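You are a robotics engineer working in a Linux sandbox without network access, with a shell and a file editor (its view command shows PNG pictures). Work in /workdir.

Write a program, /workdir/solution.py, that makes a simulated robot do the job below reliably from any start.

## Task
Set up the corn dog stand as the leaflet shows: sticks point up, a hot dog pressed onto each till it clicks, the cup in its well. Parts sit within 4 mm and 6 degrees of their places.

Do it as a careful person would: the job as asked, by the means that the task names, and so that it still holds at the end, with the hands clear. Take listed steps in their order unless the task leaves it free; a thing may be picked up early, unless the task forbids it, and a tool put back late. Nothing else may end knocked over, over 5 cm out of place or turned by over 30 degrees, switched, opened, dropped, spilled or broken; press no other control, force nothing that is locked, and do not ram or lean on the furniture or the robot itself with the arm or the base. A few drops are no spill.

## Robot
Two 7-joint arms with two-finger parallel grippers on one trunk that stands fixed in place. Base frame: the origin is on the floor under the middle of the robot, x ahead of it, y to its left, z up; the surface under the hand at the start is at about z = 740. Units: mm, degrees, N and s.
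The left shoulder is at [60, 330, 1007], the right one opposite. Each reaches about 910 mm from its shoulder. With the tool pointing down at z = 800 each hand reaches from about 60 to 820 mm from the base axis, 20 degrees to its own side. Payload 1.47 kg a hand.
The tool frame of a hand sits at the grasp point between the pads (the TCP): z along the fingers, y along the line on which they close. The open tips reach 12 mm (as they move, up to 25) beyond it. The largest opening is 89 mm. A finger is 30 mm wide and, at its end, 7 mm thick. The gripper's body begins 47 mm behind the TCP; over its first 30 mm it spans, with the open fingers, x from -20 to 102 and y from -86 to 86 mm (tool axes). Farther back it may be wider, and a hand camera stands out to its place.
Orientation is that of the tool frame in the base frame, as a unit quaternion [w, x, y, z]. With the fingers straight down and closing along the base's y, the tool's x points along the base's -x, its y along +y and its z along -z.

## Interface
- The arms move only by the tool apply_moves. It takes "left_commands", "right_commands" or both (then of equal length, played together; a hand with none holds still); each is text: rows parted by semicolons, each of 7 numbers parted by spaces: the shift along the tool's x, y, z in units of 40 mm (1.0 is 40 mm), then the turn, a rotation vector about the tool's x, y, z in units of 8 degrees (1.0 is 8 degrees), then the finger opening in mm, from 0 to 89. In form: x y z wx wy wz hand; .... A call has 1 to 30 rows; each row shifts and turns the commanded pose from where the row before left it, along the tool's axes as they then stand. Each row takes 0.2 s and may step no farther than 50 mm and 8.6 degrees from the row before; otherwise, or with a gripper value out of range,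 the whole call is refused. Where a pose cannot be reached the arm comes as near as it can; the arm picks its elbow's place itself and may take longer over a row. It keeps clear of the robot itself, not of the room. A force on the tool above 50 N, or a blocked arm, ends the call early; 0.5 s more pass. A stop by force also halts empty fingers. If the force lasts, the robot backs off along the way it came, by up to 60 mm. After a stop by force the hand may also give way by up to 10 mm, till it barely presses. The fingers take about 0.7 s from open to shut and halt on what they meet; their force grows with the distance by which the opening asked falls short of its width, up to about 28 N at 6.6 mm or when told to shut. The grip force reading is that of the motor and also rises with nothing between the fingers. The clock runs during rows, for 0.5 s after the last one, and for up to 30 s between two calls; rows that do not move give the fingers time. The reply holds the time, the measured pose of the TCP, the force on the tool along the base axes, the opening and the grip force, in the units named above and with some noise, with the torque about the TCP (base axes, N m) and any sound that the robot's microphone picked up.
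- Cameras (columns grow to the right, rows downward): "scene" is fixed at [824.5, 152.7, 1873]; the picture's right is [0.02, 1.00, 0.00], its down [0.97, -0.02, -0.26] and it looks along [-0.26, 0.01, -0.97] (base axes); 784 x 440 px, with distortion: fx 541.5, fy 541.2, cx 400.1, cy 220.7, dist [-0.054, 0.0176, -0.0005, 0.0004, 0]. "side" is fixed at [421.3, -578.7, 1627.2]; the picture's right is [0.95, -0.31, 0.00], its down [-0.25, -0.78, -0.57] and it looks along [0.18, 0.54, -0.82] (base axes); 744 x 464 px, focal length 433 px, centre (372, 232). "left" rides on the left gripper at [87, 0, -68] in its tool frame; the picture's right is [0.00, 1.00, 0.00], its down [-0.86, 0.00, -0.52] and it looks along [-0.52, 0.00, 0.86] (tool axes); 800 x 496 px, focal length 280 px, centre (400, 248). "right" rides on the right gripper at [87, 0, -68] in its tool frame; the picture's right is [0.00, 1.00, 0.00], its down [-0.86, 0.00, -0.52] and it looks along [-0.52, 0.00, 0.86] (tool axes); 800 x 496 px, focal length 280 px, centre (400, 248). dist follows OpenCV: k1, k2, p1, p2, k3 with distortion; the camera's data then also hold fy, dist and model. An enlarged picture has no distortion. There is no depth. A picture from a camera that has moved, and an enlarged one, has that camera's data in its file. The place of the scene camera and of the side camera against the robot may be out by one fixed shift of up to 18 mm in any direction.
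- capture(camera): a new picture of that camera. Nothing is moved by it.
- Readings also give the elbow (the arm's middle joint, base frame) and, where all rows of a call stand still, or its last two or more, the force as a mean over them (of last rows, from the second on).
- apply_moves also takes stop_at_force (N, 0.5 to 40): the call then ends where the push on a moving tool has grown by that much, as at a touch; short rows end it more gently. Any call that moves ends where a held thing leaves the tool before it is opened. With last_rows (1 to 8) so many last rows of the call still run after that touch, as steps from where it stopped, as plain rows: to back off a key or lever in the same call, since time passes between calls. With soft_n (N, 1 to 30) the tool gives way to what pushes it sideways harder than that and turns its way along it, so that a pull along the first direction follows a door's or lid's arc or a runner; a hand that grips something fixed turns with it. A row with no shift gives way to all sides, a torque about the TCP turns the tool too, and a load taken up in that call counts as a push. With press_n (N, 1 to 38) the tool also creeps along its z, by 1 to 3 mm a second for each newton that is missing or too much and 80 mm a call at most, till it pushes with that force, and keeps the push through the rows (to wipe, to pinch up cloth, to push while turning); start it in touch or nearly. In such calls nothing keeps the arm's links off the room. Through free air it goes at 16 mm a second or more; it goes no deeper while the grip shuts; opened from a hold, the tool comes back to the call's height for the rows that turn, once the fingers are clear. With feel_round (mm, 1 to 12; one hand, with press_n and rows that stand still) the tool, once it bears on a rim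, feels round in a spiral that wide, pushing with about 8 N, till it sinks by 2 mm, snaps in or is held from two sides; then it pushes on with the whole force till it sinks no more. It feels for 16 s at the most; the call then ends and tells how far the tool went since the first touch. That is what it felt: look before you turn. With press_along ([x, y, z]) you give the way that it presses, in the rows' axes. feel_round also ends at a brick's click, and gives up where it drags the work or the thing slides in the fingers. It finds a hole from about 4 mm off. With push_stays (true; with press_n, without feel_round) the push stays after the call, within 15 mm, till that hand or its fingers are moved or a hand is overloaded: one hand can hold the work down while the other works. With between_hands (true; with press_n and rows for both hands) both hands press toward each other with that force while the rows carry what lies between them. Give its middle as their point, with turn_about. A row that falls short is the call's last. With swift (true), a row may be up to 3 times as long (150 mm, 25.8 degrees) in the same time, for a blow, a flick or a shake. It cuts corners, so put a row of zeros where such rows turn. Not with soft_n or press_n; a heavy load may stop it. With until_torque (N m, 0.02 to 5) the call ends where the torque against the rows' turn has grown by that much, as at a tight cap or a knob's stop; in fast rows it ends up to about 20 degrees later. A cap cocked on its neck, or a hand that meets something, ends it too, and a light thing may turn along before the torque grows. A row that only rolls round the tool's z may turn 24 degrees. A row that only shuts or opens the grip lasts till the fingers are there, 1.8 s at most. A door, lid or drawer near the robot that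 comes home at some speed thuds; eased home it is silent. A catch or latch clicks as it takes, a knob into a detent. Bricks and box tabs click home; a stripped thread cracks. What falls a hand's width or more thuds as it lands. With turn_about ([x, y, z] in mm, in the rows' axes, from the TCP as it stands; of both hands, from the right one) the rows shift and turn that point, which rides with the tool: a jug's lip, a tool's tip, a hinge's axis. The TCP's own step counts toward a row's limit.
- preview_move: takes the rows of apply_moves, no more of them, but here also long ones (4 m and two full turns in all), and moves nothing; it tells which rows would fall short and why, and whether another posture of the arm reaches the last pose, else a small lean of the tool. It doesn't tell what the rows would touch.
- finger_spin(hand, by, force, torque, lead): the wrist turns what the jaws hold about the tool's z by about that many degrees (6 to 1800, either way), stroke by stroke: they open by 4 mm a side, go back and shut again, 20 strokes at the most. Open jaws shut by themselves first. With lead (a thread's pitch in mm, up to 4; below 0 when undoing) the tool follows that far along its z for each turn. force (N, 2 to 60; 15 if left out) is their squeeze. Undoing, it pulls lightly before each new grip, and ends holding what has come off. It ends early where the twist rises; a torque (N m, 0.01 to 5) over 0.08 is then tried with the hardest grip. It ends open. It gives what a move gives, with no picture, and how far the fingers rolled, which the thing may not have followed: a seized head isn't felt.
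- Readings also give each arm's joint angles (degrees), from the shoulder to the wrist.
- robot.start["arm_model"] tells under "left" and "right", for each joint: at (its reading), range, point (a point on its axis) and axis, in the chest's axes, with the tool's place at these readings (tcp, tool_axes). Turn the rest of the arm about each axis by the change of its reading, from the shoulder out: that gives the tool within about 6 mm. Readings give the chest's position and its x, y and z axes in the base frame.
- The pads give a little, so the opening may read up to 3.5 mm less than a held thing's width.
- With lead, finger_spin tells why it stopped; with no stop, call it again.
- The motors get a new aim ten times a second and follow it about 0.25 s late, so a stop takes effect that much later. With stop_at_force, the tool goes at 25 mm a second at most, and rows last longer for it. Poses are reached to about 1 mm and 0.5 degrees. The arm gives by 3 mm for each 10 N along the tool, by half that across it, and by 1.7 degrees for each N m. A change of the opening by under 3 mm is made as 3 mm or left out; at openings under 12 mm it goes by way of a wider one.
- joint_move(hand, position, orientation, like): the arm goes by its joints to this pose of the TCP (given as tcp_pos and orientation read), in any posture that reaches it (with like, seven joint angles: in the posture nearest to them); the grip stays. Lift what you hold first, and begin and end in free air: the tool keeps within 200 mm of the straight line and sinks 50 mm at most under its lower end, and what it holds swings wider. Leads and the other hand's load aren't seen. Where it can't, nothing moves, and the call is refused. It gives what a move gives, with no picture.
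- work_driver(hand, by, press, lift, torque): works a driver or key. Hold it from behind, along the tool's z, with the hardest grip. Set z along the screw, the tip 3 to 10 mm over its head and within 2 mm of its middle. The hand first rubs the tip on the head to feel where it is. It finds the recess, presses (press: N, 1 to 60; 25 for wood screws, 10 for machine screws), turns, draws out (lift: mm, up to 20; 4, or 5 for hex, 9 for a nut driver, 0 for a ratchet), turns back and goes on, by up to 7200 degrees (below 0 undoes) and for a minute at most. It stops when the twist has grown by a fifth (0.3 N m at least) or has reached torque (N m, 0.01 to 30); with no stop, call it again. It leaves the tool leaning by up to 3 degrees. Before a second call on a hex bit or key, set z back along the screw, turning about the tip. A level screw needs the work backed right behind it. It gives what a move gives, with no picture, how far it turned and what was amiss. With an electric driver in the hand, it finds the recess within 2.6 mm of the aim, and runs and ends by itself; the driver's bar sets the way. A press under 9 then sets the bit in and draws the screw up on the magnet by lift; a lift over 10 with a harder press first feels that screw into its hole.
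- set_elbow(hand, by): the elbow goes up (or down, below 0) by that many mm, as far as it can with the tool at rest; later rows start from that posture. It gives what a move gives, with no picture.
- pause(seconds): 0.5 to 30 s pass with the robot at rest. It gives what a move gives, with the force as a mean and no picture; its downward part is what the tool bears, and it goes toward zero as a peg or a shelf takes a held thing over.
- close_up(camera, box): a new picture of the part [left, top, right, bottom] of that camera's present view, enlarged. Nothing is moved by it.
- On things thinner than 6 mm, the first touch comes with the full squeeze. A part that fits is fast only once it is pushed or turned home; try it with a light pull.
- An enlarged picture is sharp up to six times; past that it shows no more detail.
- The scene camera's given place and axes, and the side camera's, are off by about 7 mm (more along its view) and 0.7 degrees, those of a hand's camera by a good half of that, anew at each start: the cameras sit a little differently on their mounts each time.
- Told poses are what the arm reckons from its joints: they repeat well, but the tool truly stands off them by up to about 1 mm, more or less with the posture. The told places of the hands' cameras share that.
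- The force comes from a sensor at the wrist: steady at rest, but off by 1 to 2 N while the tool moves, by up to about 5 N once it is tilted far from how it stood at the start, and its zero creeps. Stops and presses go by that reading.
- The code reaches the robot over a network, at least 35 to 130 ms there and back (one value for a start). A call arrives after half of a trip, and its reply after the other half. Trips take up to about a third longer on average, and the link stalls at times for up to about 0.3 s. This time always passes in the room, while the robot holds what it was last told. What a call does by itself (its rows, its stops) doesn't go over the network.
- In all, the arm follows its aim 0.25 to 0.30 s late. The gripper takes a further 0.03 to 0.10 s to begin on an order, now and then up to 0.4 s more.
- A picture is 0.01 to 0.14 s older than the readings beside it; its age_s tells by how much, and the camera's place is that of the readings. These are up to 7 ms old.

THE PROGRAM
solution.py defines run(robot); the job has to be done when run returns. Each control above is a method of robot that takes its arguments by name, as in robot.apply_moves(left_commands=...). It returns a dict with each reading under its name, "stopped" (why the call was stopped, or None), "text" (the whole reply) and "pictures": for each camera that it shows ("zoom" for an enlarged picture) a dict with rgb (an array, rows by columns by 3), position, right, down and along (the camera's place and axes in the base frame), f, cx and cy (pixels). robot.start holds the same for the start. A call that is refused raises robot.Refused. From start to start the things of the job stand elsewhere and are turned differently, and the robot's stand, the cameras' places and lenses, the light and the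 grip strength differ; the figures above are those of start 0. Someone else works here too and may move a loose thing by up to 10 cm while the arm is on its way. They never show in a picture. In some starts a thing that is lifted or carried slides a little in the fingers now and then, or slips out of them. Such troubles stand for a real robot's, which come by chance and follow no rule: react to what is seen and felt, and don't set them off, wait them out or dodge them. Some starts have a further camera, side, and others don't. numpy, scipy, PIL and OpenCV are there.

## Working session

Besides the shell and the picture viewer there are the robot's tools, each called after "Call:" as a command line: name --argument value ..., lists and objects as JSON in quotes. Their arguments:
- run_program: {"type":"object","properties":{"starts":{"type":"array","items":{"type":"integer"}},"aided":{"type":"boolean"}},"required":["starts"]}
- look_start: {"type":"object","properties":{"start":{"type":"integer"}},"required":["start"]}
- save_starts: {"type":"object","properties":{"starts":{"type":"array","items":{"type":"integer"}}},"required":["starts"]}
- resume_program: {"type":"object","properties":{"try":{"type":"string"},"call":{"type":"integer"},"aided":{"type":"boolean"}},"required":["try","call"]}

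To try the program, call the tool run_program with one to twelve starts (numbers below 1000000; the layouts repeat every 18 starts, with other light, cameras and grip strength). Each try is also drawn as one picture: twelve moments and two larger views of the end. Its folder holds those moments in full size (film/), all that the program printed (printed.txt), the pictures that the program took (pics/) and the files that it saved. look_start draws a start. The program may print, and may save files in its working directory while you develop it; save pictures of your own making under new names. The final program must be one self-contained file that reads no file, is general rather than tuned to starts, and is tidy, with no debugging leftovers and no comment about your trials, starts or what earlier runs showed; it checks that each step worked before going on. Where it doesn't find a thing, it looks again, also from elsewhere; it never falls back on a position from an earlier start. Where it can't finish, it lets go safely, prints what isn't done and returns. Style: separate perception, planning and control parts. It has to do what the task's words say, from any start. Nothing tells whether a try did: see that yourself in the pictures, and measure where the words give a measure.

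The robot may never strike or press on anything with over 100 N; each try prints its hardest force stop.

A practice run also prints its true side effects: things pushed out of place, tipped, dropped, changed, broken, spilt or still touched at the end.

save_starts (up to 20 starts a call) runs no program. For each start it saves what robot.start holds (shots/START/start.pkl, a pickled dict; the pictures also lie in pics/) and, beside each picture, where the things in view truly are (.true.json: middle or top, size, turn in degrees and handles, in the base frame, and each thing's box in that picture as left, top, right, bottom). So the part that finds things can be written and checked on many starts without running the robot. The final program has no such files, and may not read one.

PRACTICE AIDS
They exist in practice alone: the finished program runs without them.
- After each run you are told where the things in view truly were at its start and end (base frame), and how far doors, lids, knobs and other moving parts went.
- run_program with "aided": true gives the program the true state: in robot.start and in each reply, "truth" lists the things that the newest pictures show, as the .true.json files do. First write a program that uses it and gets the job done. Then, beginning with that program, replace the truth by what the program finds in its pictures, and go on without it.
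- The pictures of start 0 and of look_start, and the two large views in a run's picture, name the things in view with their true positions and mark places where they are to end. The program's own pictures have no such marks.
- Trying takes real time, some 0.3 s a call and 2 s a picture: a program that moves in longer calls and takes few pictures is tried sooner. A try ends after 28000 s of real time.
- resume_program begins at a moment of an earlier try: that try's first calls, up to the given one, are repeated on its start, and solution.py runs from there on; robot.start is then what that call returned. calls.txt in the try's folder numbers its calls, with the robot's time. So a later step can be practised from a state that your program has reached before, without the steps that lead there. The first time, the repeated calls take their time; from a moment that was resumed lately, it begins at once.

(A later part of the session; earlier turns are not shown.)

```bash
cd /workdir; cat src/c_plan.py
```

```text
# ======================================================================================
# Planning: arm model, clearance, grasps and paths
# ======================================================================================

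JOINT_MARGIN = np.radians(7.0)
TRANSIT_CLEARANCE = 14.0


class ArmModel:
    """Forward and inverse kinematics of one arm, for many postures at once."""

    def __init__(self, model, chest):
        self.reference = np.radians(model["at"])
        self.low, self.high = np.radians(np.array(model["range"], float)).T
        self.points = chest.to_base(model["point"])
        self.axes = unit(np.array(model["axis"], float) @ chest.R.T)
        tool_axes = Rotation.from_matrix(np.array(model["tool_axes"], float).T).as_matrix()
        self.tool = chest @ Pose(np.array(model["tcp"], float), tool_axes)
        self.skew = np.cross(np.eye(3), self.axes[:, None, :])
        self._tabulate_postures()

    def _tabulate_postures(self):
        low = np.maximum(self.low, np.radians([-110, -40, -110, 35, -170, -90, -170]))
        high = np.minimum(self.high, np.radians([110, 95, 110, 165, 170, 150, 170]))
        postures = np.random.default_rng(0).uniform(low, high, (60000, 7))
        tcp, axes, joints, _ = self.forward(postures)
        useful = (tcp[:, 0] > 200) & (tcp[:, 2] > 650) & (axes[:, 2, 2] < 0.2) & (joints[:, 3, 2] > 1030)
        self.table = postures[useful]
        self.table_keys = self._keys(tcp[useful], axes[useful])

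    @staticmethod
    def _keys(tcp, axes):
        wrist = tcp - 240.0 * axes[:, :, 2]
        return np.hstack([wrist / 250.0, axes[:, :, 2], 0.6 * axes[:, :, 0]])

    def forward(self, postures):
        """TCP, tool axes, and a point and the direction of each joint's axis."""
        change = np.atleast_2d(postures) - self.reference
        count = len(change)
        axes, shift = np.tile(np.eye(3), (count, 1, 1)), np.zeros((count, 3))
        points, directions = np.empty((count, 7, 3)), np.empty((count, 7, 3))
        for j, skew in enumerate(self.skew):
            points[:, j] = axes @ self.points[j] + shift
            directions[:, j] = axes @ self.axes[j]
            angle = change[:, j, None, None]
            axes = axes @ (np.eye(3) + np.sin(angle) * skew + (1 - np.cos(angle)) * (skew @ skew))
            shift = points[:, j] - axes @ self.points[j]
        return axes @ self.tool.p + shift, axes @ self.tool.R, points, directions

    def pose(self, posture):
        tcp, axes, _, _ = self.forward(posture)
        return Pose(tcp[0], axes[0])

    def solve(self, tcp, axes, seeds, rounds=25, margin=JOINT_MARGIN):
        """Postures near the seeds that reach the poses, and which of them truly do."""
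        low, high = self.low + margin, self.high - margin
        postures = np.clip(np.atleast_2d(seeds), low, high)
        for remaining in range(rounds, -1, -1):
            at, now, points, directions = self.forward(postures)
            twist = Rotation.from_matrix(axes @ now.transpose(0, 2, 1)).as_rotvec()
            error = np.hstack([(tcp - at) / 250.0, twist])
            size = (error ** 2).sum(1)
            if remaining == 0 or size.max() < 1e-8:
                return postures, size < 1e-5
            jacobian = np.concatenate([np.cross(directions, at[:, None] - points) / 250.0, directions], 2)
            step = self._damped_step(jacobian, error, size)
            stuck = ((postures <= low) & (step < 0)) | ((postures >= high) & (step > 0))
            if stuck.any():
                step = self._damped_step(jacobian * ~stuck[:, :, None], error, size)
            step *= 0.5 / np.maximum(np.abs(step).max(1, keepdims=True), 0.5)
            postures = np.clip(postures + step, low, high)

    @staticmethod
    def _damped_step(jacobian, error, size):
        normal = jacobian.transpose(0, 2, 1) @ jacobian + (1e-4 + 0.05 * size)[:, None, None] * np.eye(6)
        return (jacobian @ np.linalg.solve(normal, error[:, :, None]))[:, :, 0]

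    def seeds(self, pose, count):
        distance = ((self.table_keys - self._keys(pose.p[None], pose.R[None])) ** 2).sum(1)
        return self.table[np.argpartition(distance, count)[:count]]

    def strain(self, postures):
        """How awkward postures are: near a joint's end, stretched, wrist straight or elbow low."""
        degrees = np.degrees(postures)
        room = np.degrees(np.minimum(postures - self.low, self.high - postures))
        elbow_z = self.forward(postures)[2][:, 3, 2]
        return ((np.clip(22 - room, 0, None) ** 2).sum(1) / 250
                + np.clip(52 - degrees[:, 3], 0, None) ** 2 / 150
                + np.clip(25 - np.abs(degrees[:, 5]), 0, None) ** 2 / 300
                + np.clip(1200 - elbow_z, 0, None) ** 2 / 15000
                + np.clip(-degrees[:, 1] - 20, 0, None) ** 2 / 1000)

    def link_balls(self, postures):
        """Balls that cover the arm from the shoulder to the wrist: centres and radii."""
        _, axes, points, directions = self.forward(postures)
        shoulder, elbow, wrist = points[:, 1], points[:, 3], points[:, 5]
        forearm = directions[:, 4] * np.sign(((elbow - wrist) * directions[:, 4]).sum(1))[:, None]
        centres = [shoulder - 200 * UP, shoulder - 100 * UP, shoulder, (shoulder + points[:, 2]) / 2,
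                   points[:, 2], elbow]
        centres += [wrist + distance * forearm for distance in (300, 230, 160, 90, 0)]
        centres.append(points[:, 6] - 85 * axes[:, :, 2])
        return np.stack(centres, 1), np.array([70, 70, 90, 80, 75, 85, 62, 58, 58, 72, 72, 56], float)


def finger_reach(opening):
    """How far the fingertips stand beyond the TCP; the fingers swing on links."""
    return np.sqrt(50.0 ** 2 - ((opening - 21.0) / 2) ** 2) - 25.0


def hand_balls(opening):
    """Balls that cover the gripper, in the tool frame; those of the bulky parts are generous."""
    tip, half = finger_reach(opening), opening / 2
    balls = []
    for side in (-1, 1):
        balls += [(x, side * (half + 3.5), tip - back, 3.5)
                  for x in (-11.5, -4, 4, 11.5) for back in (3.5, 10, 18, 27, 36)]
        balls += [(x, side * (half + 9.5), tip - back, 4.0) for x in (-4.5, 4.5) for back in (12, 20, 28, 36)]
        knuckle = np.array([half + 10, tip - 49])
        corner = np.array([half + 45 - 0.11 * opening, tip - 67 - 0.17 * opening])
        balls += [(x, side * y, z, 8.5) for x in (-6, 6) for y, z in np.linspace(knuckle, corner, 5)]
    balls += [(x, y, -62, 21) for x in (-5, 11) for y in (-36, -18, 0, 18, 36)]
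    balls += [(0, y, -90, 34) for y in (-27, 0, 27)]
    balls += [(0, y, z, 42) for y in (-16, 16) for z in (-120, -150)]
    balls += [(0, 0, z, 48) for z in (-185, -220)]
    balls += [(-45, y, z, 19) for y in (-6, 6) for z in (-88, -112)]
    balls += [(91, 0, -81, 27), (68, 0, -101, 13), (50, 0, -112, 13)]
    balls = np.array(balls, float)
    return balls[:, :3], balls[:, 3]


def part_balls(part):
    kind = part.kind
    inset = kind.radius * (0.3 if kind is CUP else 1.0)
    count = int(kind.length / max(kind.radius, 8.0)) + 1
    return part.at(np.linspace(inset, kind.length - inset, count)), np.full(count, kind.radius)


class Obstacles:
    """The table and what stands on it, as solids with a distance to any point."""

    def __init__(self, scene, without=()):
        self.table_z = scene.table_z
        self.parts = [part for part in scene.parts() if not any(part is other for other in without)]
        self.boxes = []
        if scene.block:
            self._add_box(scene.block, (0, 0, -BLOCK_SIZE[2] / 2), BLOCK_SIZE)
        for tray, pose in scene.trays.items():
            self._add_box(pose, (0, 0, tray.plate / 2), (tray.length, tray.width, tray.plate))
            for side in (-1, 1):
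                self._add_box(pose, (0, side * tray.rail_offset, tray.rail_top / 2),
                              (tray.length, RAIL_WIDTH, tray.rail_top))
        if scene.leaflet:
            slope = np.array([LEAFLET_DEPTH, 0.0, LEAFLET_HEIGHT])
            face = scene.leaflet @ Pose(slope / 2, axes_from(slope, [1, 0, 0]))
            self._add_box(face, (90, 0, 0), (200, LEAFLET_WIDTH + 20, np.linalg.norm(slope) + 20))

    def _add_box(self, pose, centre, size):
        self.boxes.append((Pose(pose.to_base(centre), pose.R), np.array(size) / 2))

    def clearance(self, centres, radii):
        """For each set of balls (the last two axes of centres), its least gap to anything."""
        flat = centres.reshape(-1, 3)
        sizes = np.broadcast_to(radii, centres.shape[:-1]).ravel()
        gap = flat[:, 2] - self.table_z
        low = np.flatnonzero(gap - sizes < 340.0)
        points, nearest = flat[low], gap[low]
        for pose, half in self.boxes:
            nearest = np.minimum(nearest, self._outside(np.abs(pose.to_local(points)) - half))
        for part in self.parts:
            offset = points - part.middle
            along = offset @ part.axis
            across = np.sqrt(np.maximum((offset ** 2).sum(1) - along ** 2, 0.0))
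            beyond = np.column_stack([across - part.kind.radius, np.abs(along) - part.kind.length / 2])
            nearest = np.minimum(nearest, self._outside(beyond))
        gap[low] = nearest
        return (gap - sizes).reshape(centres.shape[:-1]).min(-1)

    @staticmethod
    def _outside(beyond):
        return np.sqrt((np.maximum(beyond, 0.0) ** 2).sum(1)) + np.minimum(beyond.max(1), 0.0)

    def hand_clearance(self, poses, opening, load=None):
        """The least gap of the gripper, and of the part that it holds, at each pose."""
        centres, radii = loaded_hand_balls(opening, load)
        return self.clearance(np.stack([pose.to_base(centres) for pose in poses]), radii)


def loaded_hand_balls(opening, load):
    balls = [hand_balls(opening)] + ([part_balls(load)] if load else [])
    return np.vstack([b[0] for b in balls]), np.concatenate([b[1] for b in balls])
```

```bash
cd /workdir; cat src/d_plan2.py
```

```text
@dataclass
class Stroke:
    """A run of straight tool moves, and the posture in which to begin it."""
    cost: float
    poses: list
    posture: np.ndarray
    load: Part = None       # the part in the tool frame


def grasp_pose(part, approach, lean, distance, depth):
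    """The tool across the part, leaning so that its fingers and its camera face the part's foot.

    The part's axis crosses the tool's at that distance from the foot and that depth beyond the TCP.
    """
    z_axis = np.cos(lean) * approach - np.sin(lean) * part.axis
    axes = axes_from(z_axis, -np.cos(lean) * part.axis - np.sin(lean) * approach)
    return Pose(part.at(distance) - depth * z_axis, axes)


def pose_for(load, goal, direction):
    """The tool pose that brings the held part to the goal, with the fingers facing that way."""
    in_tool = axes_from(load.axis, np.cross([0.0, 1.0, 0.0], load.axis))
    axes = axes_from(goal.axis, direction) @ in_tool.T
    return Pose(goal.foot - axes @ load.foot, axes)


def between(start, end, count):
    return [start.shifted(share * (end.p - start.p)) for share in np.linspace(0, 1, count)]


def shortfall(value, wanted):
    return np.clip(1.0 - np.asarray(value) / wanted, 0.0, None)


class Planner:
    """Chooses grasps, ways of setting a part in, and paths between them."""

    HOVER = 60.0            # from where a grasp is approached
    LIFT = 60.0
    BACK_OFF = 55.0

    def __init__(self, scene, models, posture_of):
        self.scene, self.models, self.posture_of = scene, models, posture_of

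    # ---- postures -----------------------------------------------------------------

    def _body_clearance(self, hand, postures, obstacles, opening=40.0, load=None):
        """The least gap of the arm to the room, and of arm and hand to the rest of the robot."""
        model, other = self.models[hand], HANDS[hand == "left"]
        links, link_radii = model.link_balls(postures)
        gap = obstacles.clearance(links[:, 3:], link_radii[3:])
        centres, radii = loaded_hand_balls(opening, load)
        bulky = (radii > 15) | (np.arange(len(radii)) % 6 == 0)
        centres, radii = centres[bulky], radii[bulky]
        tcp, axes, _, _ = model.forward(postures)
        gripper = tcp[:, None] + centres @ axes.transpose(0, 2, 1)
        their_links, their_radii = self.models[other].link_balls(self.posture_of(other))
        their_hand = self.models[other].pose(self.posture_of(other)).to_base([[0, 0, -30], [30, 0, -110]])
        theirs = np.vstack([their_links[0], their_hand])
        their_radii = np.append(their_radii, [90.0, 90.0])

        def gaps(a, a_radii, b, b_radii):
            distance = np.linalg.norm(a[:, :, None] - b[:, None], axis=3)
            return (distance - a_radii[:, None] - b_radii).min((1, 2))

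        moving, moving_radii = np.hstack([links[:, 3:], gripper]), np.append(link_radii[3:], radii)
        return np.minimum.reduce([gap, gaps(moving, moving_radii, theirs[None], their_radii),
                                  gaps(gripper, radii, links[:, :8], link_radii[:8]),
                                  gaps(links[:, 8:], link_radii[8:], links[:, :3], link_radii[:3])])

    def best_stroke(self, hand, options, obstacles, near=None, limit=24):
        """Of (cost, poses, load) options, the cheapest that the arm can follow; None if none."""
        options = sorted(options, key=lambda option: option[0])
        model = self.models[hand]
        near = self.posture_of(hand) if near is None else near
        best = None
        for first in range(0, len(options), limit):
            batch = options[first:first + limit]
            if best and best.cost <= batch[0][0] + 0.5:
                break
            seeds = np.stack([np.vstack([near, model.seeds(poses[0], 13)]) for _, poses, _ in batch])
            count = seeds.shape[1]
            postures = seeds.reshape(-1, 7)
            worst, path = np.zeros(len(postures)), []
            for step in range(len(batch[0][1])):
                tcp = np.repeat([poses[step].p for _, poses, _ in batch], count, 0)
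                axes = np.repeat([poses[step].R for _, poses, _ in batch], count, 0)
                postures, reached = model.solve(tcp, axes, postures, 10 if path else 25)
                reached &= self._body_clearance(hand, postures, obstacles) > 5.0
                if path:
                    reached &= np.abs(postures - path[-1]).max(1) < np.radians(45)
                worst = np.maximum(worst, np.where(reached, model.strain(postures), np.inf))
                path.append(postures)
            costs = (np.repeat([cost for cost, _, _ in batch], count) + worst
                     + 0.04 * ((path[0] - near) ** 2).sum(1))
            index = int(np.argmin(costs))
            if costs[index] < (best.cost if best else np.inf):
                _, poses, load = batch[index // count]
                best = Stroke(costs[index], poses, path[0][index], load)
        return best

    def best_pose(self, hand, options, opening, load=None):
        """Of (cost, pose) options in free air, the cheapest that is clear and in reach."""
        obstacles = Obstacles(self.scene)
        gaps = obstacles.hand_clearance([pose for _, pose in options], opening, load)
        clear = [(cost, [pose], load) for (cost, pose), gap in zip(options, gaps) if gap > 25.0]
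        return self.best_stroke(hand, clear, obstacles)

    # ---- taking a part ------------------------------------------------------------

    def take_options(self, part, lean, distances):
        """Ways to take a lying part at this lean: (cost, [hover, grasp, lifted], load)."""
        obstacles, kind = Obstacles(self.scene, without=[part]), part.kind
        down = unit(part.axis * part.axis[2] - UP)
        side = np.cross(part.axis, down)
        tip = finger_reach(kind.opening)
        overlaps = np.array([13.5, 12.0, 10.5, 9.0, 7.5, 6.0, 4.5, 3.0, 1.8])
        corner = 15.0 * np.sin(lean) - 3.5 * (np.sin(lean) + np.cos(lean) - 1)
        depths = tip - (overlaps - corner) / np.cos(lean)
        options = []
        for roll in np.radians([0, -8, 8, -16, 16, -24, 24, -32, 32, -40, 40]):
            approach = np.cos(roll) * down + np.sin(roll) * side
            for preference, distance in enumerate(distances):
                poses = [grasp_pose(part, approach, lean, distance, depth) for depth in depths]
                gaps = obstacles.hand_clearance(poses, kind.opening)
                fitting = np.flatnonzero((gaps >= np.minimum(2.4, 0.35 * overlaps)) & (depths < tip + 1))
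                if not len(fitting):
                    continue
                grasp, overlap = poses[fitting[0]], overlaps[fitting[0]]
                hover, lifted = grasp.shifted(-self.HOVER * approach), grasp.shifted(self.LIFT * UP)
                way_in = obstacles.hand_clearance(between(grasp, hover, 6), kind.opening)
                way_out = obstacles.hand_clearance(between(grasp, lifted, 6), 2 * kind.radius)
                if min(way_in.min(), way_out.min()) < min(way_in[0], 2.0) - 0.1:
                    continue
                room = min(way_in[3:].min(), way_out[3:].min())
                cost = (0.15 * preference + 3.0 * roll ** 2 + 5.0 * shortfall(overlap, 13.0) ** 2
                        + 3.0 * shortfall(room, 16.0))
                options.append((float(cost), [hover, grasp, lifted], part.moved(grasp.inverse())))
        return options

    def cup_options(self, cup, lean):
        """Ways to take the standing cup near its rim."""
        obstacles, options = Obstacles(self.scene, without=[cup]), []
        for yaw in np.radians(np.arange(0, 360, 15)):
            grasp = grasp_pose(cup, heading(yaw), lean, CUP.length - 20.0, 2.0)
            hover, lifted = grasp.shifted(self.HOVER * UP), grasp.shifted(self.LIFT * UP)
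            room = obstacles.hand_clearance(between(grasp, hover, 3), 89.0).min()
            if room > 4.0:
                cost = 3.0 * float(shortfall(room, 25.0))
                options.append((cost, [hover, grasp, lifted], cup.moved(grasp.inverse())))
        return options

    # ---- setting a part in --------------------------------------------------------

    def seat_options(self, load, goal, travel, without=()):
        """Ways to lower the held part by travel onto its goal: (cost, [above, seated, away], load)."""
        kind, obstacles = load.kind, Obstacles(self.scene, without=without)
        options = []
        for yaw in bearing(self.scene.block.R[:, 0]) + np.radians(np.arange(0, 360, 10)):
            seated = pose_for(load, goal, heading(yaw))
            above = seated.shifted(travel * UP)
            out = UP if kind is CUP else unit(0.35 * UP - heading(yaw))
            away = seated.shifted(self.BACK_OFF * out)
            room = min(obstacles.hand_clearance(between(seated, above, 4), 2 * kind.radius).min(),
                       obstacles.hand_clearance(between(seated, away, 4), kind.opening).min())
            if room > 1.5:
                cost = 5.0 * shortfall(room, 7.0) ** 2 + 1.5 * shortfall(room, 22.0)
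                options.append((float(cost), [above, seated, away], load))
        return options

    # ---- paths --------------------------------------------------------------------

    def path(self, hand, goal, opening, load=None):
        """Postures through which the arm gets to the goal posture in the clear; None if none."""
        model, start = self.models[hand], self.posture_of(hand)
        obstacles = Obstacles(self.scene)
        nodes = [start, goal, *self._detours(model, start), *self._detours(model, goal)]
        nodes += self._detours(model, (start + goal) / 2)
        nodes = np.array(nodes)
        room = np.minimum(self._gaps(hand, nodes, obstacles, opening, load), TRANSIT_CLEARANCE + 4)
        usable = [i for i in range(len(nodes)) if i < 2 or room[i] > TRANSIT_CLEARANCE]
        lengths = np.linalg.norm(nodes[:, None] - nodes, axis=2) + 0.4
        routes = [[0, 1]] + [[0, i, 1] for i in usable[2:]]
        routes += [[0, i, j, 1] for i in usable[2:] for j in usable[2:] if i != j]
        routes.sort(key=lambda route: sum(lengths[i, j] for i, j in zip(route, route[1:])))
        verdicts = {}
        for route in routes:
            legs = list(zip(route, route[1:]))
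            if not all(verdicts.get(leg, True) for leg in legs):
                continue
            for i, j in legs:
                if (i, j) not in verdicts:
                    verdicts[i, j] = self._leg_is_clear(hand, nodes[i], nodes[j], room[i], room[j],
                                                        obstacles, opening, load)
                if not verdicts[i, j]:
                    break
            else:
                return [step for i, j in legs for step in self._short_legs(model, nodes[i], nodes[j], load)]
        return None

    @staticmethod
    def _detours(model, posture):
        """Postures that hold the tool higher, or drawn back, from where this one holds it."""
        pose = model.pose(posture)
        back, home = -pose.R[:, 2], unit((model.points[0] - pose.p) * [1, 1, 0])
        shifts = np.array([60 * UP, 130 * UP, 210 * UP, 300 * UP, 80 * back, 80 * back + 110 * UP,
                           120 * home + 120 * UP, 200 * home + 240 * UP])
        found, reached = model.solve(pose.p + shifts, pose.R, np.tile(posture, (len(shifts), 1)))
        return list(found[reached])

    def _gaps(self, hand, postures, obstacles, opening, load):
        tcp, axes, _, _ = self.models[hand].forward(postures)
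        poses = [Pose(p, R) for p, R in zip(tcp, axes)]
        return np.minimum(obstacles.hand_clearance(poses, opening, load),
                          self._body_clearance(hand, postures, obstacles, opening, load))

    def _leg_is_clear(self, hand, start, end, start_room, end_room, obstacles, opening, load):
        count = int(np.abs(end - start).sum() / np.radians(2.5)) + 4
        postures = np.linspace(start, end, count)
        tcp = self.models[hand].forward(postures)[0]
        from_start = np.linalg.norm(tcp - tcp[0], axis=1)
        from_end = np.linalg.norm(tcp - tcp[-1], axis=1)
        wanted = np.minimum.reduce([TRANSIT_CLEARANCE + 0.1 * np.minimum(from_start, from_end).clip(0, 150),
                                    start_room - 2 + 0.1 * from_start, end_room - 2 + 0.1 * from_end])
        return all((self._gaps(hand, postures[part], obstacles, opening, load) >= wanted[part]).all()
                   for part in (slice(None, None, 6), slice(None)))

    def _short_legs(self, model, start, end, load):
        """Split a leg until the tool keeps near the direct way, as a joint move asks."""
        tcp, axes, _, _ = model.forward(np.linspace(start, end, 21))
        bulge = np.linalg.norm(tcp - np.linspace(tcp[0], tcp[-1], 21), axis=1).max()
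        sag = min(tcp[0, 2], tcp[-1, 2]) - tcp[:, 2].min()
        turns = Rotation.from_matrix(axes[0].T @ axes)
        direct = Rotation.from_rotvec(np.linspace(np.zeros(3), turns[-1].as_rotvec(), 21))
        wobble = (direct.inv() * turns).magnitude().max()
        if bulge < 140.0 and sag < 30.0 and (load is None or wobble < np.radians(4.5)):
            return [end]
        middle = (start + end) / 2
        return self._short_legs(model, start, middle, load) + self._short_legs(model, middle, end, load)
```

```bash
cd /workdir; cat dev/truth.py dev/aided1.py dev/p3.py; ls runs/007_start0
```

```text
def scene_from_truth(things, leaf=None):
    sc=Scene()
    groups={'pointed stick':[], 'hot dog':[]}
    for t in things:
        c=np.array(t['centre'],float)
        if t['name']=='skewer block': sc.block=flat_pose(c[0],c[1],776,np.radians(t['yaw']))
        elif t['name']=='dipping cup': sc.cup=Part(CUP,c-UP*65,UP)
        elif t['name'] in groups and not any(np.allclose(c,o) for o in groups[t['name']]): groups[t['name']].append(c)
    for n,kind in (('pointed stick',STICK),('hot dog',HOT_DOG)):
        P=np.array(sorted(groups[n],key=lambda c:c[0])); d=unit(P[-1]-P[0]); m=P.mean(0)
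        sc.trays[TRAY_OF[kind]]=flat_pose(m[0],m[1],740,bearing(d)); u=np.cross(d,UP)
        for c in P:
            c[2]=740+TRAY_OF[kind].part_height
            sc.loose.append(Part(kind,c-u*kind.length/2,u))
    if leaf is not None:
        a,b=np.array(leaf,float); m=(a+b)/2; d=b-a; n=np.array([d[1],-d[0]]); n*=np.sign(n[0]); sc.leaflet=flat_pose(m[0],m[1],740,bearing(n))
    return sc
LEAF={0:[(851,121),(855,-314)],1:[(884,196),(910,-232)],2:[(769,-201),(730,217)],3:[(757,129),(781,-294)],4:[(882,202),(881,-211)],5:[(750,235),(783,-173)],6:[(875,231),(888,-190)],7:[(870,213),(859,-216)],8:[(694,399),(778,-17)],9:[(863,39),(884,-382)],10:[(729,-135),(763,286)],11:[(742,230),(795,-175)],12:[(762,-197),(744,231)],13:[(781,-114),(751,308)],14:[(894,121),(894,-307)],15:[(926,-170),(908,253)],16:[(801,-141),(755,284)],17:[(794,138),(798,-289)]}
def shot_truth(s):
    import json,glob
    th=[]
    for f in glob.glob(f'/workdir/shots/{s}/pics/*.true.json'): th+=json.load(open(f))['things']
    return th

import pickle, time
np.set_printoptions(precision=1,suppress=True,linewidth=200)
PARK=np.radians([-42.4,-14.7,-3.1,115,-0.8,79.5,134.9])
class Bot:
    def __init__(s,robot):
        s.r=robot; s.last=dict(robot.start); s.grip={'left':89,'right':89}; s.n=0; s.truth=robot.start.get('truth')
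        st=robot.start; chest=Pose(np.array(st['chest position']),np.array(st['chest axes']).T)
        s.models={h:ArmModel(st['arm_model'][h],chest) for h in HANDS}; s.known=None
    def upd(s,rep,h=None,tag=''):
        s.last.update(rep); s.rep=rep
        extra=[l for l in rep['text'].split('\n') if not l.startswith(('time','left_','right_','chest','left joints','right joints','truth'))]
        if h: print('  %6.1f %-8s'%(rep['time'],tag),h[0],np.array(rep[h+'_tcp_pos']),'F',rep[h+'_force'],'T',rep[h+'_ft_torque'],'w',rep[h+'_width'],rep[h+'_grasp_force'],'|',rep['stopped'],extra or '')
        return rep
    def pose(s,h):
        q=s.last[h+'_orientation']; return Pose(np.array(s.last[h+'_tcp_pos'],float),Rotation.from_quat([*q[1:],q[0]]).as_matrix())
    def q(s,h): return np.radians(s.last[h+'_joint angles'])
    def move(s,h,goal,g=None,step=15,tag='move',extra=0,**k):
        if g is not None: s.grip[h]=g
        a=s.pose(h); R=a.R; rv=Rotation.from_matrix(R.T@goal.R).as_rotvec()
        n=min(30-extra,max(1,int(np.ceil(max(np.linalg.norm(goal.p-a.p)/step,np.degrees(np.linalg.norm(rv))/5))))); rows=[]
        for i in range(n):
            rows.append([*(R.T@(goal.p-a.p)/n/40),*(np.degrees(rv)/n/8),s.grip[h]]); R=R@turn(rv/n)
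        rows+=[[0]*6+[s.grip[h]]]*extra
        return s.send(h,rows,tag,**k)
    def send(s,h,rows,tag,**k):
        return s.upd(s.r.apply_moves(**{h+'_commands':';'.join(' '.join('%.4f'%v for v in r) for r in rows)},**k),h,tag)
    def fingers(s,h,g):
        s.grip[h]=g; return s.send(h,[[0]*6+[g]]*2,'grip')
    def jmove(s,h,q,pose=None):
        pose=pose or s.models[h].pose(q); x=Rotation.from_matrix(pose.R).as_quat()
        rep=s.upd(s.r.joint_move(hand=h,position=pose.p.tolist(),orientation=[float(x[3]),*x[:3].tolist()],like=np.degrees(q).tolist()),h,'joint')
        print('        dq',np.degrees(s.q(h)-q),'dp',s.pose(h).p-pose.p)
    def go(s,pl,h,stroke,load=None):
        path=pl.path(h,stroke.posture,s.last[h+'_width'],load)
        if path is None: print('NO PATH'); path=[stroke.posture]
        for q in path[:-1]: s.jmove(h,q)
        s.jmove(h,path[-1],stroke.poses[0])
    def save(s,name,pic,rep):
        s.n+=1; name='%03d_%s'%(s.n,name); pic=dict(pic); rgb=pic.pop('rgb')
        pickle.dump(dict(pic=pic,last={k:v for k,v in s.last.items() if k!='pictures'},truth=rep.get('truth')),open(name+'.pkl','wb')); cv2.imwrite(name+'.png',rgb[...,::-1])
    def cap(s,c,name):
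        rep=s.r.capture(camera=c); s.last.update(rep); pic=rep['pictures'][c]; s.save(name,pic,rep); s.truth=rep.get('truth'); return pic
    def zoom(s,c,pic,P,half,name):
        d=P-pic['position']; u=pic['cx']+pic['f']*(d@pic['right'])/(d@pic['along']); v=pic['cy']+pic['f']*(d@pic['down'])/(d@pic['along'])
        hv=half*0.62; u=np.clip(u,half,800-half); v=np.clip(v,hv,496-hv)
        rep=s.r.close_up(camera=c,box=[int(u-half),int(v-hv),int(u+half),int(v+hv)]); s.save(name,rep['pictures']['zoom'],rep)
    def show(s,name,P):
        c=[t for t in s.truth if t['name']==name]
        if c:
            t=min(c,key=lambda t:np.linalg.norm(np.array(t['centre'])-P)); print('     truth',t['name'],t['centre'],t['yaw'],t['tilt'],t['foot_top_z'],'expected',P)
def plan(pl,h,part,goal,travel,without):
    kind=part.kind; best=None
    dist={STICK:(95,85,75),HOT_DOG:(72,62,80)}.get(kind)
    for pref,lean in enumerate((40,32,47,24,16,9) if kind is not CUP else (60,70,50,40,80)):
        base=0.25*pref
        if best and best[0]<base+1.0: break
        opts=pl.take_options(part,np.radians(lean),dist) if kind is not CUP else pl.cup_options(part,np.radians(lean))
        take=pl.best_stroke(h,opts,Obstacles(pl.scene))
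        if not take: continue
        seat=pl.best_stroke(h,pl.seat_options(take.load,goal,travel,[part,*without]),Obstacles(pl.scene,[part]),near=take.posture)
        if seat and (not best or base+take.cost+seat.cost<best[0]): best=(base+take.cost+seat.cost,take,seat,lean)
    return best
def run(robot):
    b=Bot(robot); print(type(b.truth), str(b.truth)[:300])
    sc=scene_from_truth(b.truth,LEAF[0]); pl=Planner(sc,b.models,b.q)
    b.go(pl,'right',Stroke(0,[b.models['right'].pose(PARK)],PARK))
    for kind,h,name,idx in ((STICK,'left','pointed stick',(0,1)),(HOT_DOG,'right','hot dog',(0,1)),(CUP,'left','dipping cup',(0,))):
        parts=[p for p in sc.parts() if p.kind is kind]
        for i in idx:
            part=parts[i]; k=(2,1)[i]
            goal=Part(kind,sc.hole(k)+UP*(-30 if kind is STICK else 55),UP) if kind is not CUP else Part(CUP,sc.well()-24*UP,UP)
            travel={STICK:45,HOT_DOG:85,CUP:45}[kind]
            c,take,seat,lean=plan(pl,h,part,goal,travel,[sc.sticks[k]] if kind is HOT_DOG else [])
            print('==',name,i,lean,take.load.foot,take.load.axis)
            b.fingers(h,kind.opening if kind is not CUP else 89)
            b.go(pl,h,take); pic=b.cap(h,'hover'); b.zoom(h,pic,part.middle,160,'hoverz')
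            b.move(h,take.poses[1],stop_at_force=5); b.fingers(h,0); pic=b.cap(h,'gripped'); b.zoom(h,pic,part.at(20),90,'grippedz')
            if kind is CUP: sc.cup=None
            else: sc.loose.remove(part)
            b.move(h,take.poses[2]); pic=b.cap(h,'lifted'); b.show(name,take.load.moved(b.pose(h)).middle)
            b.go(pl,h,seat,take.load); pic=b.cap(h,'above'); held=take.load.moved(b.pose(h)); b.show(name,held.middle); b.zoom(h,pic,held.foot,100,'abovez')
            if kind is HOT_DOG:
                for z in (55,35,20,12,8,4,0,-4,-8,-12,-16):
                    rep=b.move(h,seat.poses[1].shifted(z*UP),step=4,stop_at_force=25)
                    if rep['stopped'] or abs(rep[h+'_force'][2])>28: break
            else:
                b.move(h,seat.poses[1].shifted(-6*UP),step=4,stop_at_force=6)
            pic=b.cap(h,'seated'); b.show(name,take.load.moved(b.pose(h)).middle)
            b.fingers(h,kind.opening); b.move(h,seat.poses[2]); pic=b.cap(h,'away'); b.show(name,goal.middle)
            if kind is STICK: sc.sticks[k]=goal
            elif kind is HOT_DOG: sc.hot_dogs[k]=goal
            else: sc.cup=goal
        b.go(pl,h,Stroke(0,[b.models[h].pose(PARK)],PARK))
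    b.cap('scene','end')
001_hover.pkl
001_hover.png
002_hoverz.pkl
002_hoverz.png
003_gripped.pkl
003_gripped.png
004_grippedz.pkl
004_grippedz.png
005_lifted.pkl
005_lifted.png
006_above.pkl
006_above.png
007_abovez.pkl
007_abovez.png
008_seated.pkl
008_seated.png
009_away.pkl
009_away.png
010_hover.pkl
010_hover.png
011_hoverz.pkl
011_hoverz.png
012_gripped.pkl
012_gripped.png
013_grippedz.pkl
013_grippedz.png
014_lifted.pkl
014_lifted.png
015_above.pkl
015_above.png
016_abovez.pkl
016_abovez.png
017_seated.pkl
017_seated.png
018_away.pkl
018_away.png
019_hover.pkl
019_hover.png
020_hoverz.pkl
020_hoverz.png
021_gripped.pkl
021_gripped.png
022_grippedz.pkl
022_grippedz.png
023_lifted.pkl
023_lifted.png
024_above.pkl
024_above.png
025_abovez.pkl
025_abovez.png
026_seated.pkl
026_seated.png
027_away.pkl
027_away.png
028_hover.pkl
028_hover.png
029_hoverz.pkl
029_hoverz.png
030_gripped.pkl
030_gripped.png
031_grippedz.pkl
031_grippedz.png
032_lifted.pkl
032_lifted.png
033_above.pkl
033_above.png
034_abovez.pkl
034_abovez.png
035_seated.pkl
035_seated.png
036_away.pkl
036_away.png
037_hover.pkl
037_hover.png
038_hoverz.pkl
038_hoverz.png
039_gripped.pkl
039_gripped.png
040_grippedz.pkl
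040_grippedz.png
041_lifted.pkl
041_lifted.png
042_above.pkl
042_above.png
043_abovez.pkl
043_abovez.png
044_seated.pkl
044_seated.png
045_away.pkl
045_away.png
046_end.pkl
046_end.png
calls.txt
film
film.png
pics
printed.txt
solution.py
```

```bash
cd /workdir; cat dev/mont.py; R=runs/007_start0; python dev/mont.py /tmp/m1.png 2 800 $R/001_hover.png $R/002_hoverz.png $R/003_gripped.png $R/004_grippedz.png $R/006_above.png $R/007_abovez.png;  python dev/mont.py /tmp/m2.png 2 800 $R/019_hover.png $R/020_hoverz.png $R/021_gripped.png $R/022_grippedz.png $R/024_above.png $R/025_abovez.png; cat $R/printed.txt | cut -c1-220
```

```text
import sys
from PIL import Image, ImageDraw
out=sys.argv[1]; cols=int(sys.argv[2]); w=int(sys.argv[3]); fs=sys.argv[4:]
ims=[Image.open(f).convert('RGB') for f in fs]
h=max(int(i.height*w/i.width) for i in ims)
W=Image.new('RGB',(cols*w,((len(ims)+cols-1)//cols)*h))
for k,(i,f) in enumerate(zip(ims,fs)):
    i=i.resize((w,int(i.height*w/i.width)),Image.LANCZOS); ImageDraw.Draw(i).text((3,3),f.split('/')[-1],fill=(0,255,0))
    W.paste(i,((k%cols)*w,(k//cols)*h))
W.save(out)
<class 'list'> [{'name': 'skewer block', 'centre': [615.0, 90.0, 758.0], 'size': [360.0, 100.0, 36.0], 'yaw': -15.0, 'tilt': 0, 'foot_top_z': [740.0, 776.0]}, {'name': 'pointed stick', 'centre': [577.0, 349.0, 761.0], 's
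     6.5 joint    r [ 340.5 -620.4 1072.7] F [0.0, 0.1, -0.1] T [-0.01, 0.0, 0.0] w 88.7 0.1 | None 
        dq [ 1.2 -0.2 -1.1  0.1 -0.2 -0.1  0.4] dp [-0.6  0.2  0.7]
== pointed stick 0 40 [65.1 -0.  74.7] [-0.8  0.  -0.6]
     8.5 grip     l [ 338.8  617.6 1010. ] F [0.6, 0.2, 0.1] T [-0.03, 0.09, 0.0] w 19.6 0.1 | None 
    10.4 joint    l [573.1 326.6 836. ] F [0.7, 0.0, 0.3] T [-0.04, 0.07, 0.06] w 19.6 0.1 | None 
        dq [ 2.3 -0.3 -2.6  0.2  0.7 -0.6 -0.3] dp [ 0.3  0.1 -0.4]
    13.6 move     l [572.9 326.8 776.9] F [0.9, 0.2, 0.6] T [-0.08, 0.1, 0.08] w 19.6 0.0 | None 
    15.1 grip     l [572.9 326.7 776.6] F [0.9, 0.3, 0.7] T [-0.09, 0.1, 0.08] w 5.6 26.9 | None 
    16.7 move     l [572.6 325.6 836.3] F [0.9, 0.6, 0.6] T [-0.13, 0.11, 0.07] w 5.6 27.0 | None 
     truth pointed stick [576.0, 349.0, 821.0] 29.0 90 [817.0, 824.0] expected [576.7 348.2 821. ]
    19.1 joint    l [534.9  40.3 955.7] F [0.0, 0.5, 0.1] T [-0.07, 0.02, -0.02] w 5.6 27.1 | None 
        dq [ 4.7 -0.4 -4.9 -0.3  1.1  0.3 -0.9] dp [0.2 0.3 0.2]
    20.6 joint    l [556.8  25.9 927.3] F [0.0, 0.5, -0.2] T [-0.06, -0.02, -0.02] w 5.6 26.8 | None 
        dq [-0.3  0.3  0.2  0.1 -1.3 -0.2  1.2] dp [-0.2 -0.2 -0.3]
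    22.1 joint    l [539.2 110.5 889.1] F [0.1, 0.7, 0.4] T [-0.06, 0.06, -0.07] w 5.6 27.5 | None 
        dq [ 0.6 -0.2 -0.6  0.1 -0.3 -0.   0.6] dp [-0.1  0.2  0.2]
     truth pointed stick [554.0, 106.0, 866.0] -15.0 0 [791.0, 941.0] expected [554.1 106.5 866.3]
    25.8 move     l [540.2 110.5 844.1] F [1.4, 0.4, 1.5] T [-0.02, 0.02, -0.05] w 5.6 27.2 | stopped in row 13 (left hand): the force on the tool changed by as much as was asked; the commanded pose now lies on the row's
     truth pointed stick [555.0, 106.0, 821.0] -15.0 1 [746.0, 896.0] expected [555.  106.4 821.2]
    27.1 grip     l [539.4 110.6 844.2] F [0.5, 0.5, 0.6] T [-0.04, 0.12, -0.07] w 20.0 0.0 | None 
    28.5 move     l [489.3 123.7 861.8] F [0.5, 0.3, 0.8] T [-0.01, 0.14, -0.04] w 20.0 0.0 | None 
     truth pointed stick [554.0, 107.0, 821.0] -15.0 0 [746.0, 896.0] expected [554.1 106.3 821. ]
== pointed stick 1 40 [65.1 -0.  74.7] [-0.8  0.  -0.6]
    30.0 grip     l [489.6 123.5 861.8] F [0.3, 0.2, 0.5] T [-0.01, 0.09, -0.03] w 20.0 0.1 | None 
    32.1 joint    l [480.1  58.6 832.5] F [0.0, 0.2, 0.0] T [-0.03, 0.01, -0.02] w 20.0 0.0 | None 
        dq [ 2.5 -0.2 -2.2  0.1  1.8 -0.4 -1.5] dp [-0.1 -0.2 -0.3]
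    34.1 joint    l [494.6 322.4 956. ] F [1.2, 0.3, 0.3] T [-0.05, 0.15, 0.11] w 20.0 0.1 | None 
        dq [-10.9  -0.1  10.7   0.1   0.2  -0.2  -0.1] dp [-0.3  0.6 -0.4]
    35.5 joint    l [615.4 319.2 836.4] F [0.7, 0.3, 0.6] T [-0.12, 0.09, 0.06] w 20.0 0.1 | None 
        dq [ 1.4  0.1 -1.6 -0.2  0.8 -0.3 -0.7] dp [ 0.6 -0.3  0. ]
    38.8 move     l [614.5 319.6 776.8] F [0.9, 0.2, 0.5] T [-0.07, 0.11, 0.09] w 20.0 0.1 | None 
    40.0 grip     l [614.5 319.5 776.8] F [1.0, 0.1, 0.8] T [-0.09, 0.13, 0.1] w 5.6 26.6 | None 
    41.9 move     l [614.4 319.3 835.7] F [0.8, 0.1, 0.5] T [-0.07, 0.1, 0.07] w 5.6 26.6 | None 
     truth pointed stick [618.0, 342.0, 820.0] 163.0 90 [817.0, 823.0] expected [618.4 341.8 820.3]
    43.5 joint    l [555.7 289.9 852.2] F [0.5, 0.1, 0.1] T [-0.01, 0.06, 0.03] w 5.6 26.8 | None 
        dq [ 0.9  0.1 -0.9 -0.1  0.2 -0.  -0.3] dp [ 0.4 -0.1 -0.1]
    44.8 joint    l [518.8 224.  894.6] F [-0.2, -0.1, -0.1] T [0.01, -0.01, 0.0] w 5.6 27.0 | None 
        dq [-2.3  0.2  2.4 -0.1 -0.5  0.2  0.5] dp [-0.1 -0.   0.3]
    46.2 joint    l [502.1 154.6 888.6] F [-0.7, 0.0, -0.3] T [-0.02, -0.07, 0.05] w 5.6 27.3 | None 
        dq [ 0.3  0.2 -0.4 -0.2  0.1  0.2  0.2] dp [ 0.5  0.1 -0.2]
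    47.6 joint    l [508.  133.6 889. ] F [-0.7, -0.3, 0.0] T [0.03, -0.06, 0.1] w 5.6 27.5 | None 
        dq [ 1.  -0.  -1.2  0.   0.3  0.3 -0.1] dp [-0.4  0.1  0.1]
     truth pointed stick [509.0, 118.0, 867.0] -86.0 0 [792.0, 942.0] expected [509.3 118.2 866.2]
    51.3 move     l [508.5 133.5 843.7] F [-0.4, -0.3, 1.0] T [0.04, -0.05, 0.06] w 5.6 26.7 | stopped in row 13 (left hand): the force on the tool changed by as much as was asked; the commanded pose now lies on the row'
     truth pointed stick [510.0, 118.0, 821.0] -85.0 1 [746.0, 896.0] expected [509.9 118.2 820.8]
    52.7 grip     l [508.5 133.5 843.6] F [-0.7, -0.4, 0.1] T [0.05, -0.06, 0.08] w 20.0 0.1 | None 
    54.1 move     l [503.7 185.8 861.6] F [-0.4, -0.5, 0.0] T [0.03, -0.03, 0.05] w 20.0 0.1 | None 
     truth pointed stick [510.0, 119.0, 821.0] -85.0 0 [746.0, 896.0] expected [509.7 118.2 821. ]
    56.9 joint    l [ 340.9  621.  1072.4] F [0.2, -0.2, -0.2] T [0.03, 0.02, 0.0] w 20.0 0.1 | None 
        dq [ 0.3 -0.2 -0.3  0.2  0.1 -0.2  0.2] dp [-0.1  0.4  0.3]
== hot dog 0 32 [61.1  0.  58.4] [-0.8 -0.  -0.5]
    59.5 grip     r [ 340.8 -620.7 1072.2] F [0.0, 0.0, 0.1] T [0.0, 0.0, 0.01] w 29.5 0.1 | None 
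    61.8 joint    r [ 658.8 -679.8 1091.5] F [0.1, 0.0, -0.9] T [-0.05, -0.07, 0.0] w 29.5 0.1 | None 
        dq [ 0.   0.  -0.  -0.1 -0.7  0.1  0.6] dp [ 0.7  0.3 -0.1]
    64.1 joint    r [ 470.3 -363.5  837.3] F [-0.1, -0.1, 0.1] T [0.0, -0.01, 0.01] w 29.5 0.1 | None 
        dq [-0.3  0.1  0.4 -0.1 -0.2 -0.1 -0.1] dp [-0.2  0.2 -0.2]
    67.3 move     r [ 471.5 -364.1  777.4] F [-0.1, 0.1, 0.0] T [-0.01, -0.03, 0.0] w 29.5 0.0 | None 
    68.6 grip     r [ 470.4 -364.1  777.6] F [0.1, 0.1, -0.1] T [-0.01, 0.0, 0.01] w 20.3 27.9 | None 
    70.2 move     r [ 470.2 -363.3  837.7] F [0.0, -0.1, -0.5] T [0.02, -0.01, 0.0] w 20.3 27.6 | None 
     truth hot dog [465.0, -343.0, 821.0] 132.0 90 [810.0, 832.0] expected [ 465.6 -343.6  820.6]
    72.5 joint    r [ 564.1 -202.3  953.2] F [0.1, 0.0, -0.5] T [-0.01, 0.0, 0.01] w 20.3 28.0 | None 
        dq [-0.7  0.2  0.8 -0.3 -0.3  0.   0.3] dp [ 0.2 -0.3  0. ]
    74.7 joint    r [551.9  89.2 998.2] F [-0.3, 0.1, -0.9] T [0.03, -0.04, -0.03] w 20.3 27.9 | None 
        dq [ 0.3 -0.2 -0.5  0.5  0.8 -0.1 -0.9] dp [-0.8 -0.  -0.5]
     truth hot dog [554.0, 106.0, 977.0] 85.0 0 [915.0, 1040.0] expected [553.5 106.3 978. ]
    77.2 move     r [553.4  89.3 969.2] F [0.0, 0.0, -0.6] T [0.0, -0.01, 0.01] w 20.3 27.9 | None 
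    79.0 move     r [553.   89.3 948.7] F [-0.2, -0.2, -0.6] T [0.01, -0.02, -0.02] w 20.3 27.6 | None 
    80.6 move     r [552.7  89.8 933.4] F [-0.3, -0.1, -0.6] T [-0.01, -0.04, -0.03] w 20.3 27.7 | None 
    81.6 move     r [552.3  89.1 925.8] F [-0.2, 0.1, -0.5] T [-0.04, -0.02, -0.02] w 20.3 27.3 | None 
    82.6 move     r [553.   89.2 921.9] F [0.0, -0.1, -0.7] T [0.01, -0.03, 0.0] w 20.3 28.3 | None 
    83.7 move     r [551.8  89.7 918.3] F [0.0, 1.2, 0.5] T [0.21, 0.04, 0.02] w 20.3 28.2 | None 
    84.7 move     r [553.6  89.  917.4] F [-0.8, 0.4, 5.2] T [0.18, 0.08, -0.01] w 20.3 28.4 | None 
    85.8 move     r [553.1  90.1 917.1] F [-0.9, -0.2, 14.9] T [0.22, 0.02, -0.03] w 20.3 27.9 | None 
    87.0 move     r [552.8  90.5 915.4] F [-0.9, -0.5, 27.7] T [0.44, 0.05, 0.01] w 20.3 27.7 | None ['heard: snap']
    88.4 move     r [553.1  88.9 901.9] F [-0.4, -0.1, 24.6] T [0.21, -0.15, -0.01] w 20.0 28.9 | None 
    89.5 move     r [553.2  88.8 894.6] F [0.1, 0.3, 22.4] T [0.47, -0.09, 0.0] w 20.0 27.6 | None 
     truth hot dog [555.0, 108.0, 895.0] 76.0 0 [832.0, 957.0] expected [554.8 105.8 874.3]
    91.4 grip     r [553.3  88.6 894.3] F [-0.1, 0.1, -0.7] T [0.05, -0.03, -0.03] w 30.1 0.2 | None 
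    93.2 move     r [546.3  35.8 915.7] F [-0.3, -0.1, -0.2] T [0.01, -0.05, -0.04] w 30.1 0.0 | None 
     truth hot dog [555.0, 108.0, 895.0] 73.0 1 [833.0, 958.0] expected [554.1 106.3 893.5]
== hot dog 1 40 [55.2 -0.  68.1] [-0.8 -0.  -0.6]
    94.6 grip     r [546.2  36.1 915.6] F [-0.2, 0.0, -0.4] T [0.02, -0.03, -0.03] w 30.1 0.0 | None 
    96.9 joint    r [ 769.9 -297.8  942.9] F [-0.4, 0.0, -0.6] T [0.0, -0.1, 0.0] w 30.1 0.0 | None 
        dq [-0.4  0.2  0.5 -0.1  0.3  0.4 -0.6] dp [-0.1 -0.2  0.2]
    98.8 joint    r [ 513.3 -357.1  837.2] F [-0.2, -0.1, -0.3] T [0.03, -0.02, -0.02] w 30.1 0.1 | None 
        dq [ 0.2 -0.4 -0.2  0.1  0.3 -0.2 -0.4] dp [ 0.  -0.2  0.2]
   102.1 move     r [ 513.  -356.4  776.4] F [-0.2, -0.1, -0.3] T [0.03, -0.03, -0.02] w 30.1 0.1 | None 
   103.3 grip     r [ 513.  -356.5  776.6] F [-0.1, -0.3, -0.3] T [0.04, -0.01, -0.01] w 20.0 28.1 | None 
   105.2 move     r [ 513.1 -356.7  837.4] F [-0.2, 0.1, -0.9] T [0.01, -0.03, -0.01] w 20.0 27.6 | None 
     truth hot dog [507.0, -335.0, 821.0] 161.0 90 [810.0, 832.0] expected [ 507.9 -333.7  820.8]
   106.9 joint    r [ 554.9 -187.9  992.7] F [0.2, -0.1, -0.8] T [0.01, 0.02, 0.01] w 20.0 27.1 | None 
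        dq [ 1.4 -0.6 -1.9 -0.1  1.  -0.1 -0.7] dp [ 0.  -0.9 -0.6]
   108.2 joint    r [ 562.3  -55.6 1018. ] F [-0.2, -0.1, -1.2] T [-0.01, -0.09, 0.03] w 20.0 27.6 | None 
        dq [-0.5  1.   1.1 -0.5 -0.8  1.   0.4] dp [ 0.5 -0.5 -0.5]
   109.4 joint    r [ 493.6  116.4 1062.2] F [-0.1, -0.1, -1.0] T [0.02, -0.07, 0.01] w 20.0 28.4 | None 
        dq [ 1.9 -0.9 -2.6  0.   1.2 -0.9 -0.7] dp [ 0.5 -0.4  0.2]
   110.4 joint    r [ 492.5  117.7 1001.7] F [-0.2, 0.2, -1.2] T [-0.02, -0.1, -0.01] w 20.0 28.0 | None 
        dq [ 2.4 -1.1 -2.9 -0.1  1.2 -1.1 -0.5] dp [-0.6  0.9 -0.3]
     truth hot dog [509.0, 118.0, 978.0] 5.0 0 [916.0, 1041.0] expected [509.1 119.1 978.1]
   112.9 move     r [494.  116.3 972.3] F [-0.4, 0.1, -0.7] T [-0.02, -0.06, 0.0] w 20.0 27.4 | None 
   114.7 move     r [493.1 116.4 952.2] F [-0.3, 0.2, -0.6] T [-0.02, -0.05, -0.01] w 20.0 27.8 | None 
   116.1 move     r [492.9 116.9 936.5] F [-0.5, 0.5, -0.8] T [0.01, -0.14, -0.02] w 20.0 28.4 | None 
   117.2 move     r [493.2 117.2 929.4] F [0.0, 0.0, -0.7] T [0.02, -0.04, 0.02] w 20.0 28.1 | None 
   118.2 move     r [493.1 116.3 925.4] F [-0.3, 0.9, 0.0] T [0.09, -0.08, 0.0] w 20.0 27.9 | None 
   119.2 move     r [492.9 117.1 920.2] F [-0.3, 0.5, -0.5] T [0.04, -0.07, -0.01] w 20.0 27.4 | None 
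   120.1 move     r [493.4 117.2 919.5] F [0.3, 1.3, 2.5] T [0.1, -0.14, -0.04] w 20.0 28.3 | None 
   121.1 move     r [493.4 117.6 918.6] F [-0.7, 0.2, 11.0] T [-0.02, -0.21, -0.03] w 20.0 27.8 | None 
   122.3 move     r [493.5 118.4 917.5] F [-1.2, -1.1, 21.6] T [-0.17, -0.3, -0.01] w 20.0 28.1 | None ['heard: snap']
   123.7 move     r [492.4 118.9 909.2] F [-1.3, -0.3, 29.4] T [0.01, -0.76, 0.1] w 19.3 28.9 | None 
     truth hot dog [509.0, 120.0, 895.0] -7.0 0 [832.0, 957.0] expected [509.3 120.6 885.9]
   125.6 grip     r [493.2 118.9 908.2] F [-0.3, 0.1, -0.4] T [-0.01, -0.09, 0.0] w 29.5 0.2 | None 
   127.0 move     r [440.5 106.1 917.5] F [0.2, -0.1, -0.7] T [0.0, -0.05, 0.02] w 29.5 0.1 | None 
     truth hot dog [508.0, 116.0, 895.0] -10.0 2 [832.0, 958.0] expected [509.7 118.2 893.5]
   129.7 joint    r [ 430.7 -372.4 1099.5] F [0.2, 0.1, -0.8] T [-0.07, 0.01, -0.02] w 29.5 0.1 | None 
        dq [ 0.6  0.  -0.5  0.   0.   0.  -0.2] dp [-0.1  0.   0. ]
   132.8 joint    r [ 340.8 -620.4 1071.8] F [-0.1, 0.1, -0.3] T [-0.01, -0.03, 0.01] w 29.5 0.1 | None 
        dq [-3.6 -0.1  3.1  0.1  0.8 -0.2 -0.4] dp [-0.3  0.2 -0.2]
== dipping cup 0 60 [55.  -0.  97.3] [-0.5  0.  -0.9]
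   134.6 grip     l [ 341.   620.8 1072.3] F [0.1, 0.1, 0.1] T [-0.02, 0.01, 0.01] w 88.7 0.1 | None 
   136.0 joint    l [ 584.3  298.3 1034.9] F [0.6, -0.3, -0.9] T [0.01, 0.08, -0.01] w 88.7 0.2 | None 
        dq [ 1.8  0.  -1.7  0.1 -0.1 -0.   0. ] dp [-0.3 -0.8 -1.4]
   137.3 joint    l [ 485.1 -141.7 1041.7] F [-0.1, -0.6, -0.5] T [0.02, -0.01, -0.01] w 88.7 0.1 | None 
        dq [ 0.8 -0.1 -0.8 -0.4 -0.1  0.4  0.3] dp [-0.2 -0.7 -0. ]
   138.5 joint    l [ 485.5 -141.3  912.1] F [-0.7, -0.5, -0.3] T [0.06, -0.08, 0.05] w 88.7 0.1 | None 
        dq [ 0.9 -0.3 -1.2 -0.1  1.2  0.2 -0.8] dp [ 0.2 -0.3  0.4]
   141.8 move     l [ 484.9 -140.1  851.8] F [-0.3, -0.3, -0.2] T [0.02, -0.04, 0.03] w 88.7 0.0 | None 
   143.2 grip     l [ 484.9 -140.   851.8] F [-0.2, -0.7, -0.3] T [0.06, -0.02, 0.02] w 57.2 27.9 | None 
   144.9 move     l [ 485.1 -141.9  912.3] F [-0.7, -0.5, -1.8] T [0.04, -0.08, 0.04] w 57.2 28.1 | None 
     truth dipping cup [484.0, -144.0, 866.0] 123.0 0 [801.0, 931.0] expected [ 484.9 -142.9  865.6]
   146.2 joint    l [629.2 -56.8 960. ] F [-0.9, -0.2, -1.2] T [0.07, -0.12, 0.08] w 57.2 27.4 | None 
        dq [-0.4  0.2  0.5 -0.2 -0.5  0.3  0.1] dp [ 0.3  1.  -0.1]
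   147.4 joint    l [746.4  54.7 909.1] F [-0.2, 0.1, -1.1] T [-0.01, 0.0, 0.0] w 57.2 27.8 | None 
        dq [ 0.7 -0.  -1.  -0.2  0.5  0.3 -0.1] dp [-0.2 -0.5  0.4]
     truth dipping cup [748.0, 55.0, 862.0] -177.0 0 [797.0, 928.0] expected [747.   54.1 862.4]
   151.2 move     l [747.2  55.7 863.6] F [-0.4, 0.3, 0.0] T [0.04, -0.02, 0.03] w 57.2 27.5 | stopped in row 13 (left hand): the force on the tool changed by as much as was asked; the commanded pose now lies on the row'
     truth dipping cup [748.0, 54.0, 817.0] -176.0 0 [752.0, 882.0] expected [748.   55.  816.9]
   152.6 grip     l [746.   55.4 863.5] F [-0.1, 0.3, 0.1] T [-0.03, 0.0, -0.01] w 66.4 0.0 | None 
   154.0 move     l [747.   55.5 918.2] F [-0.3, 0.2, -0.6] T [-0.04, -0.07, 0.0] w 66.4 0.1 | None 
     truth dipping cup [748.0, 54.0, 817.0] -176.0 0 [752.0, 882.0] expected [747.3  54.5 817. ]
   156.2 joint    l [ 340.6  620.6 1072.2] F [-0.3, -0.3, -0.2] T [0.04, -0.05, 0.01] w 66.4 0.0 | None 
        dq [ 0.7 -0.1 -0.6  0.1 -0.2 -0.1  0.3] dp [-0.4 -0.   0.1]
```

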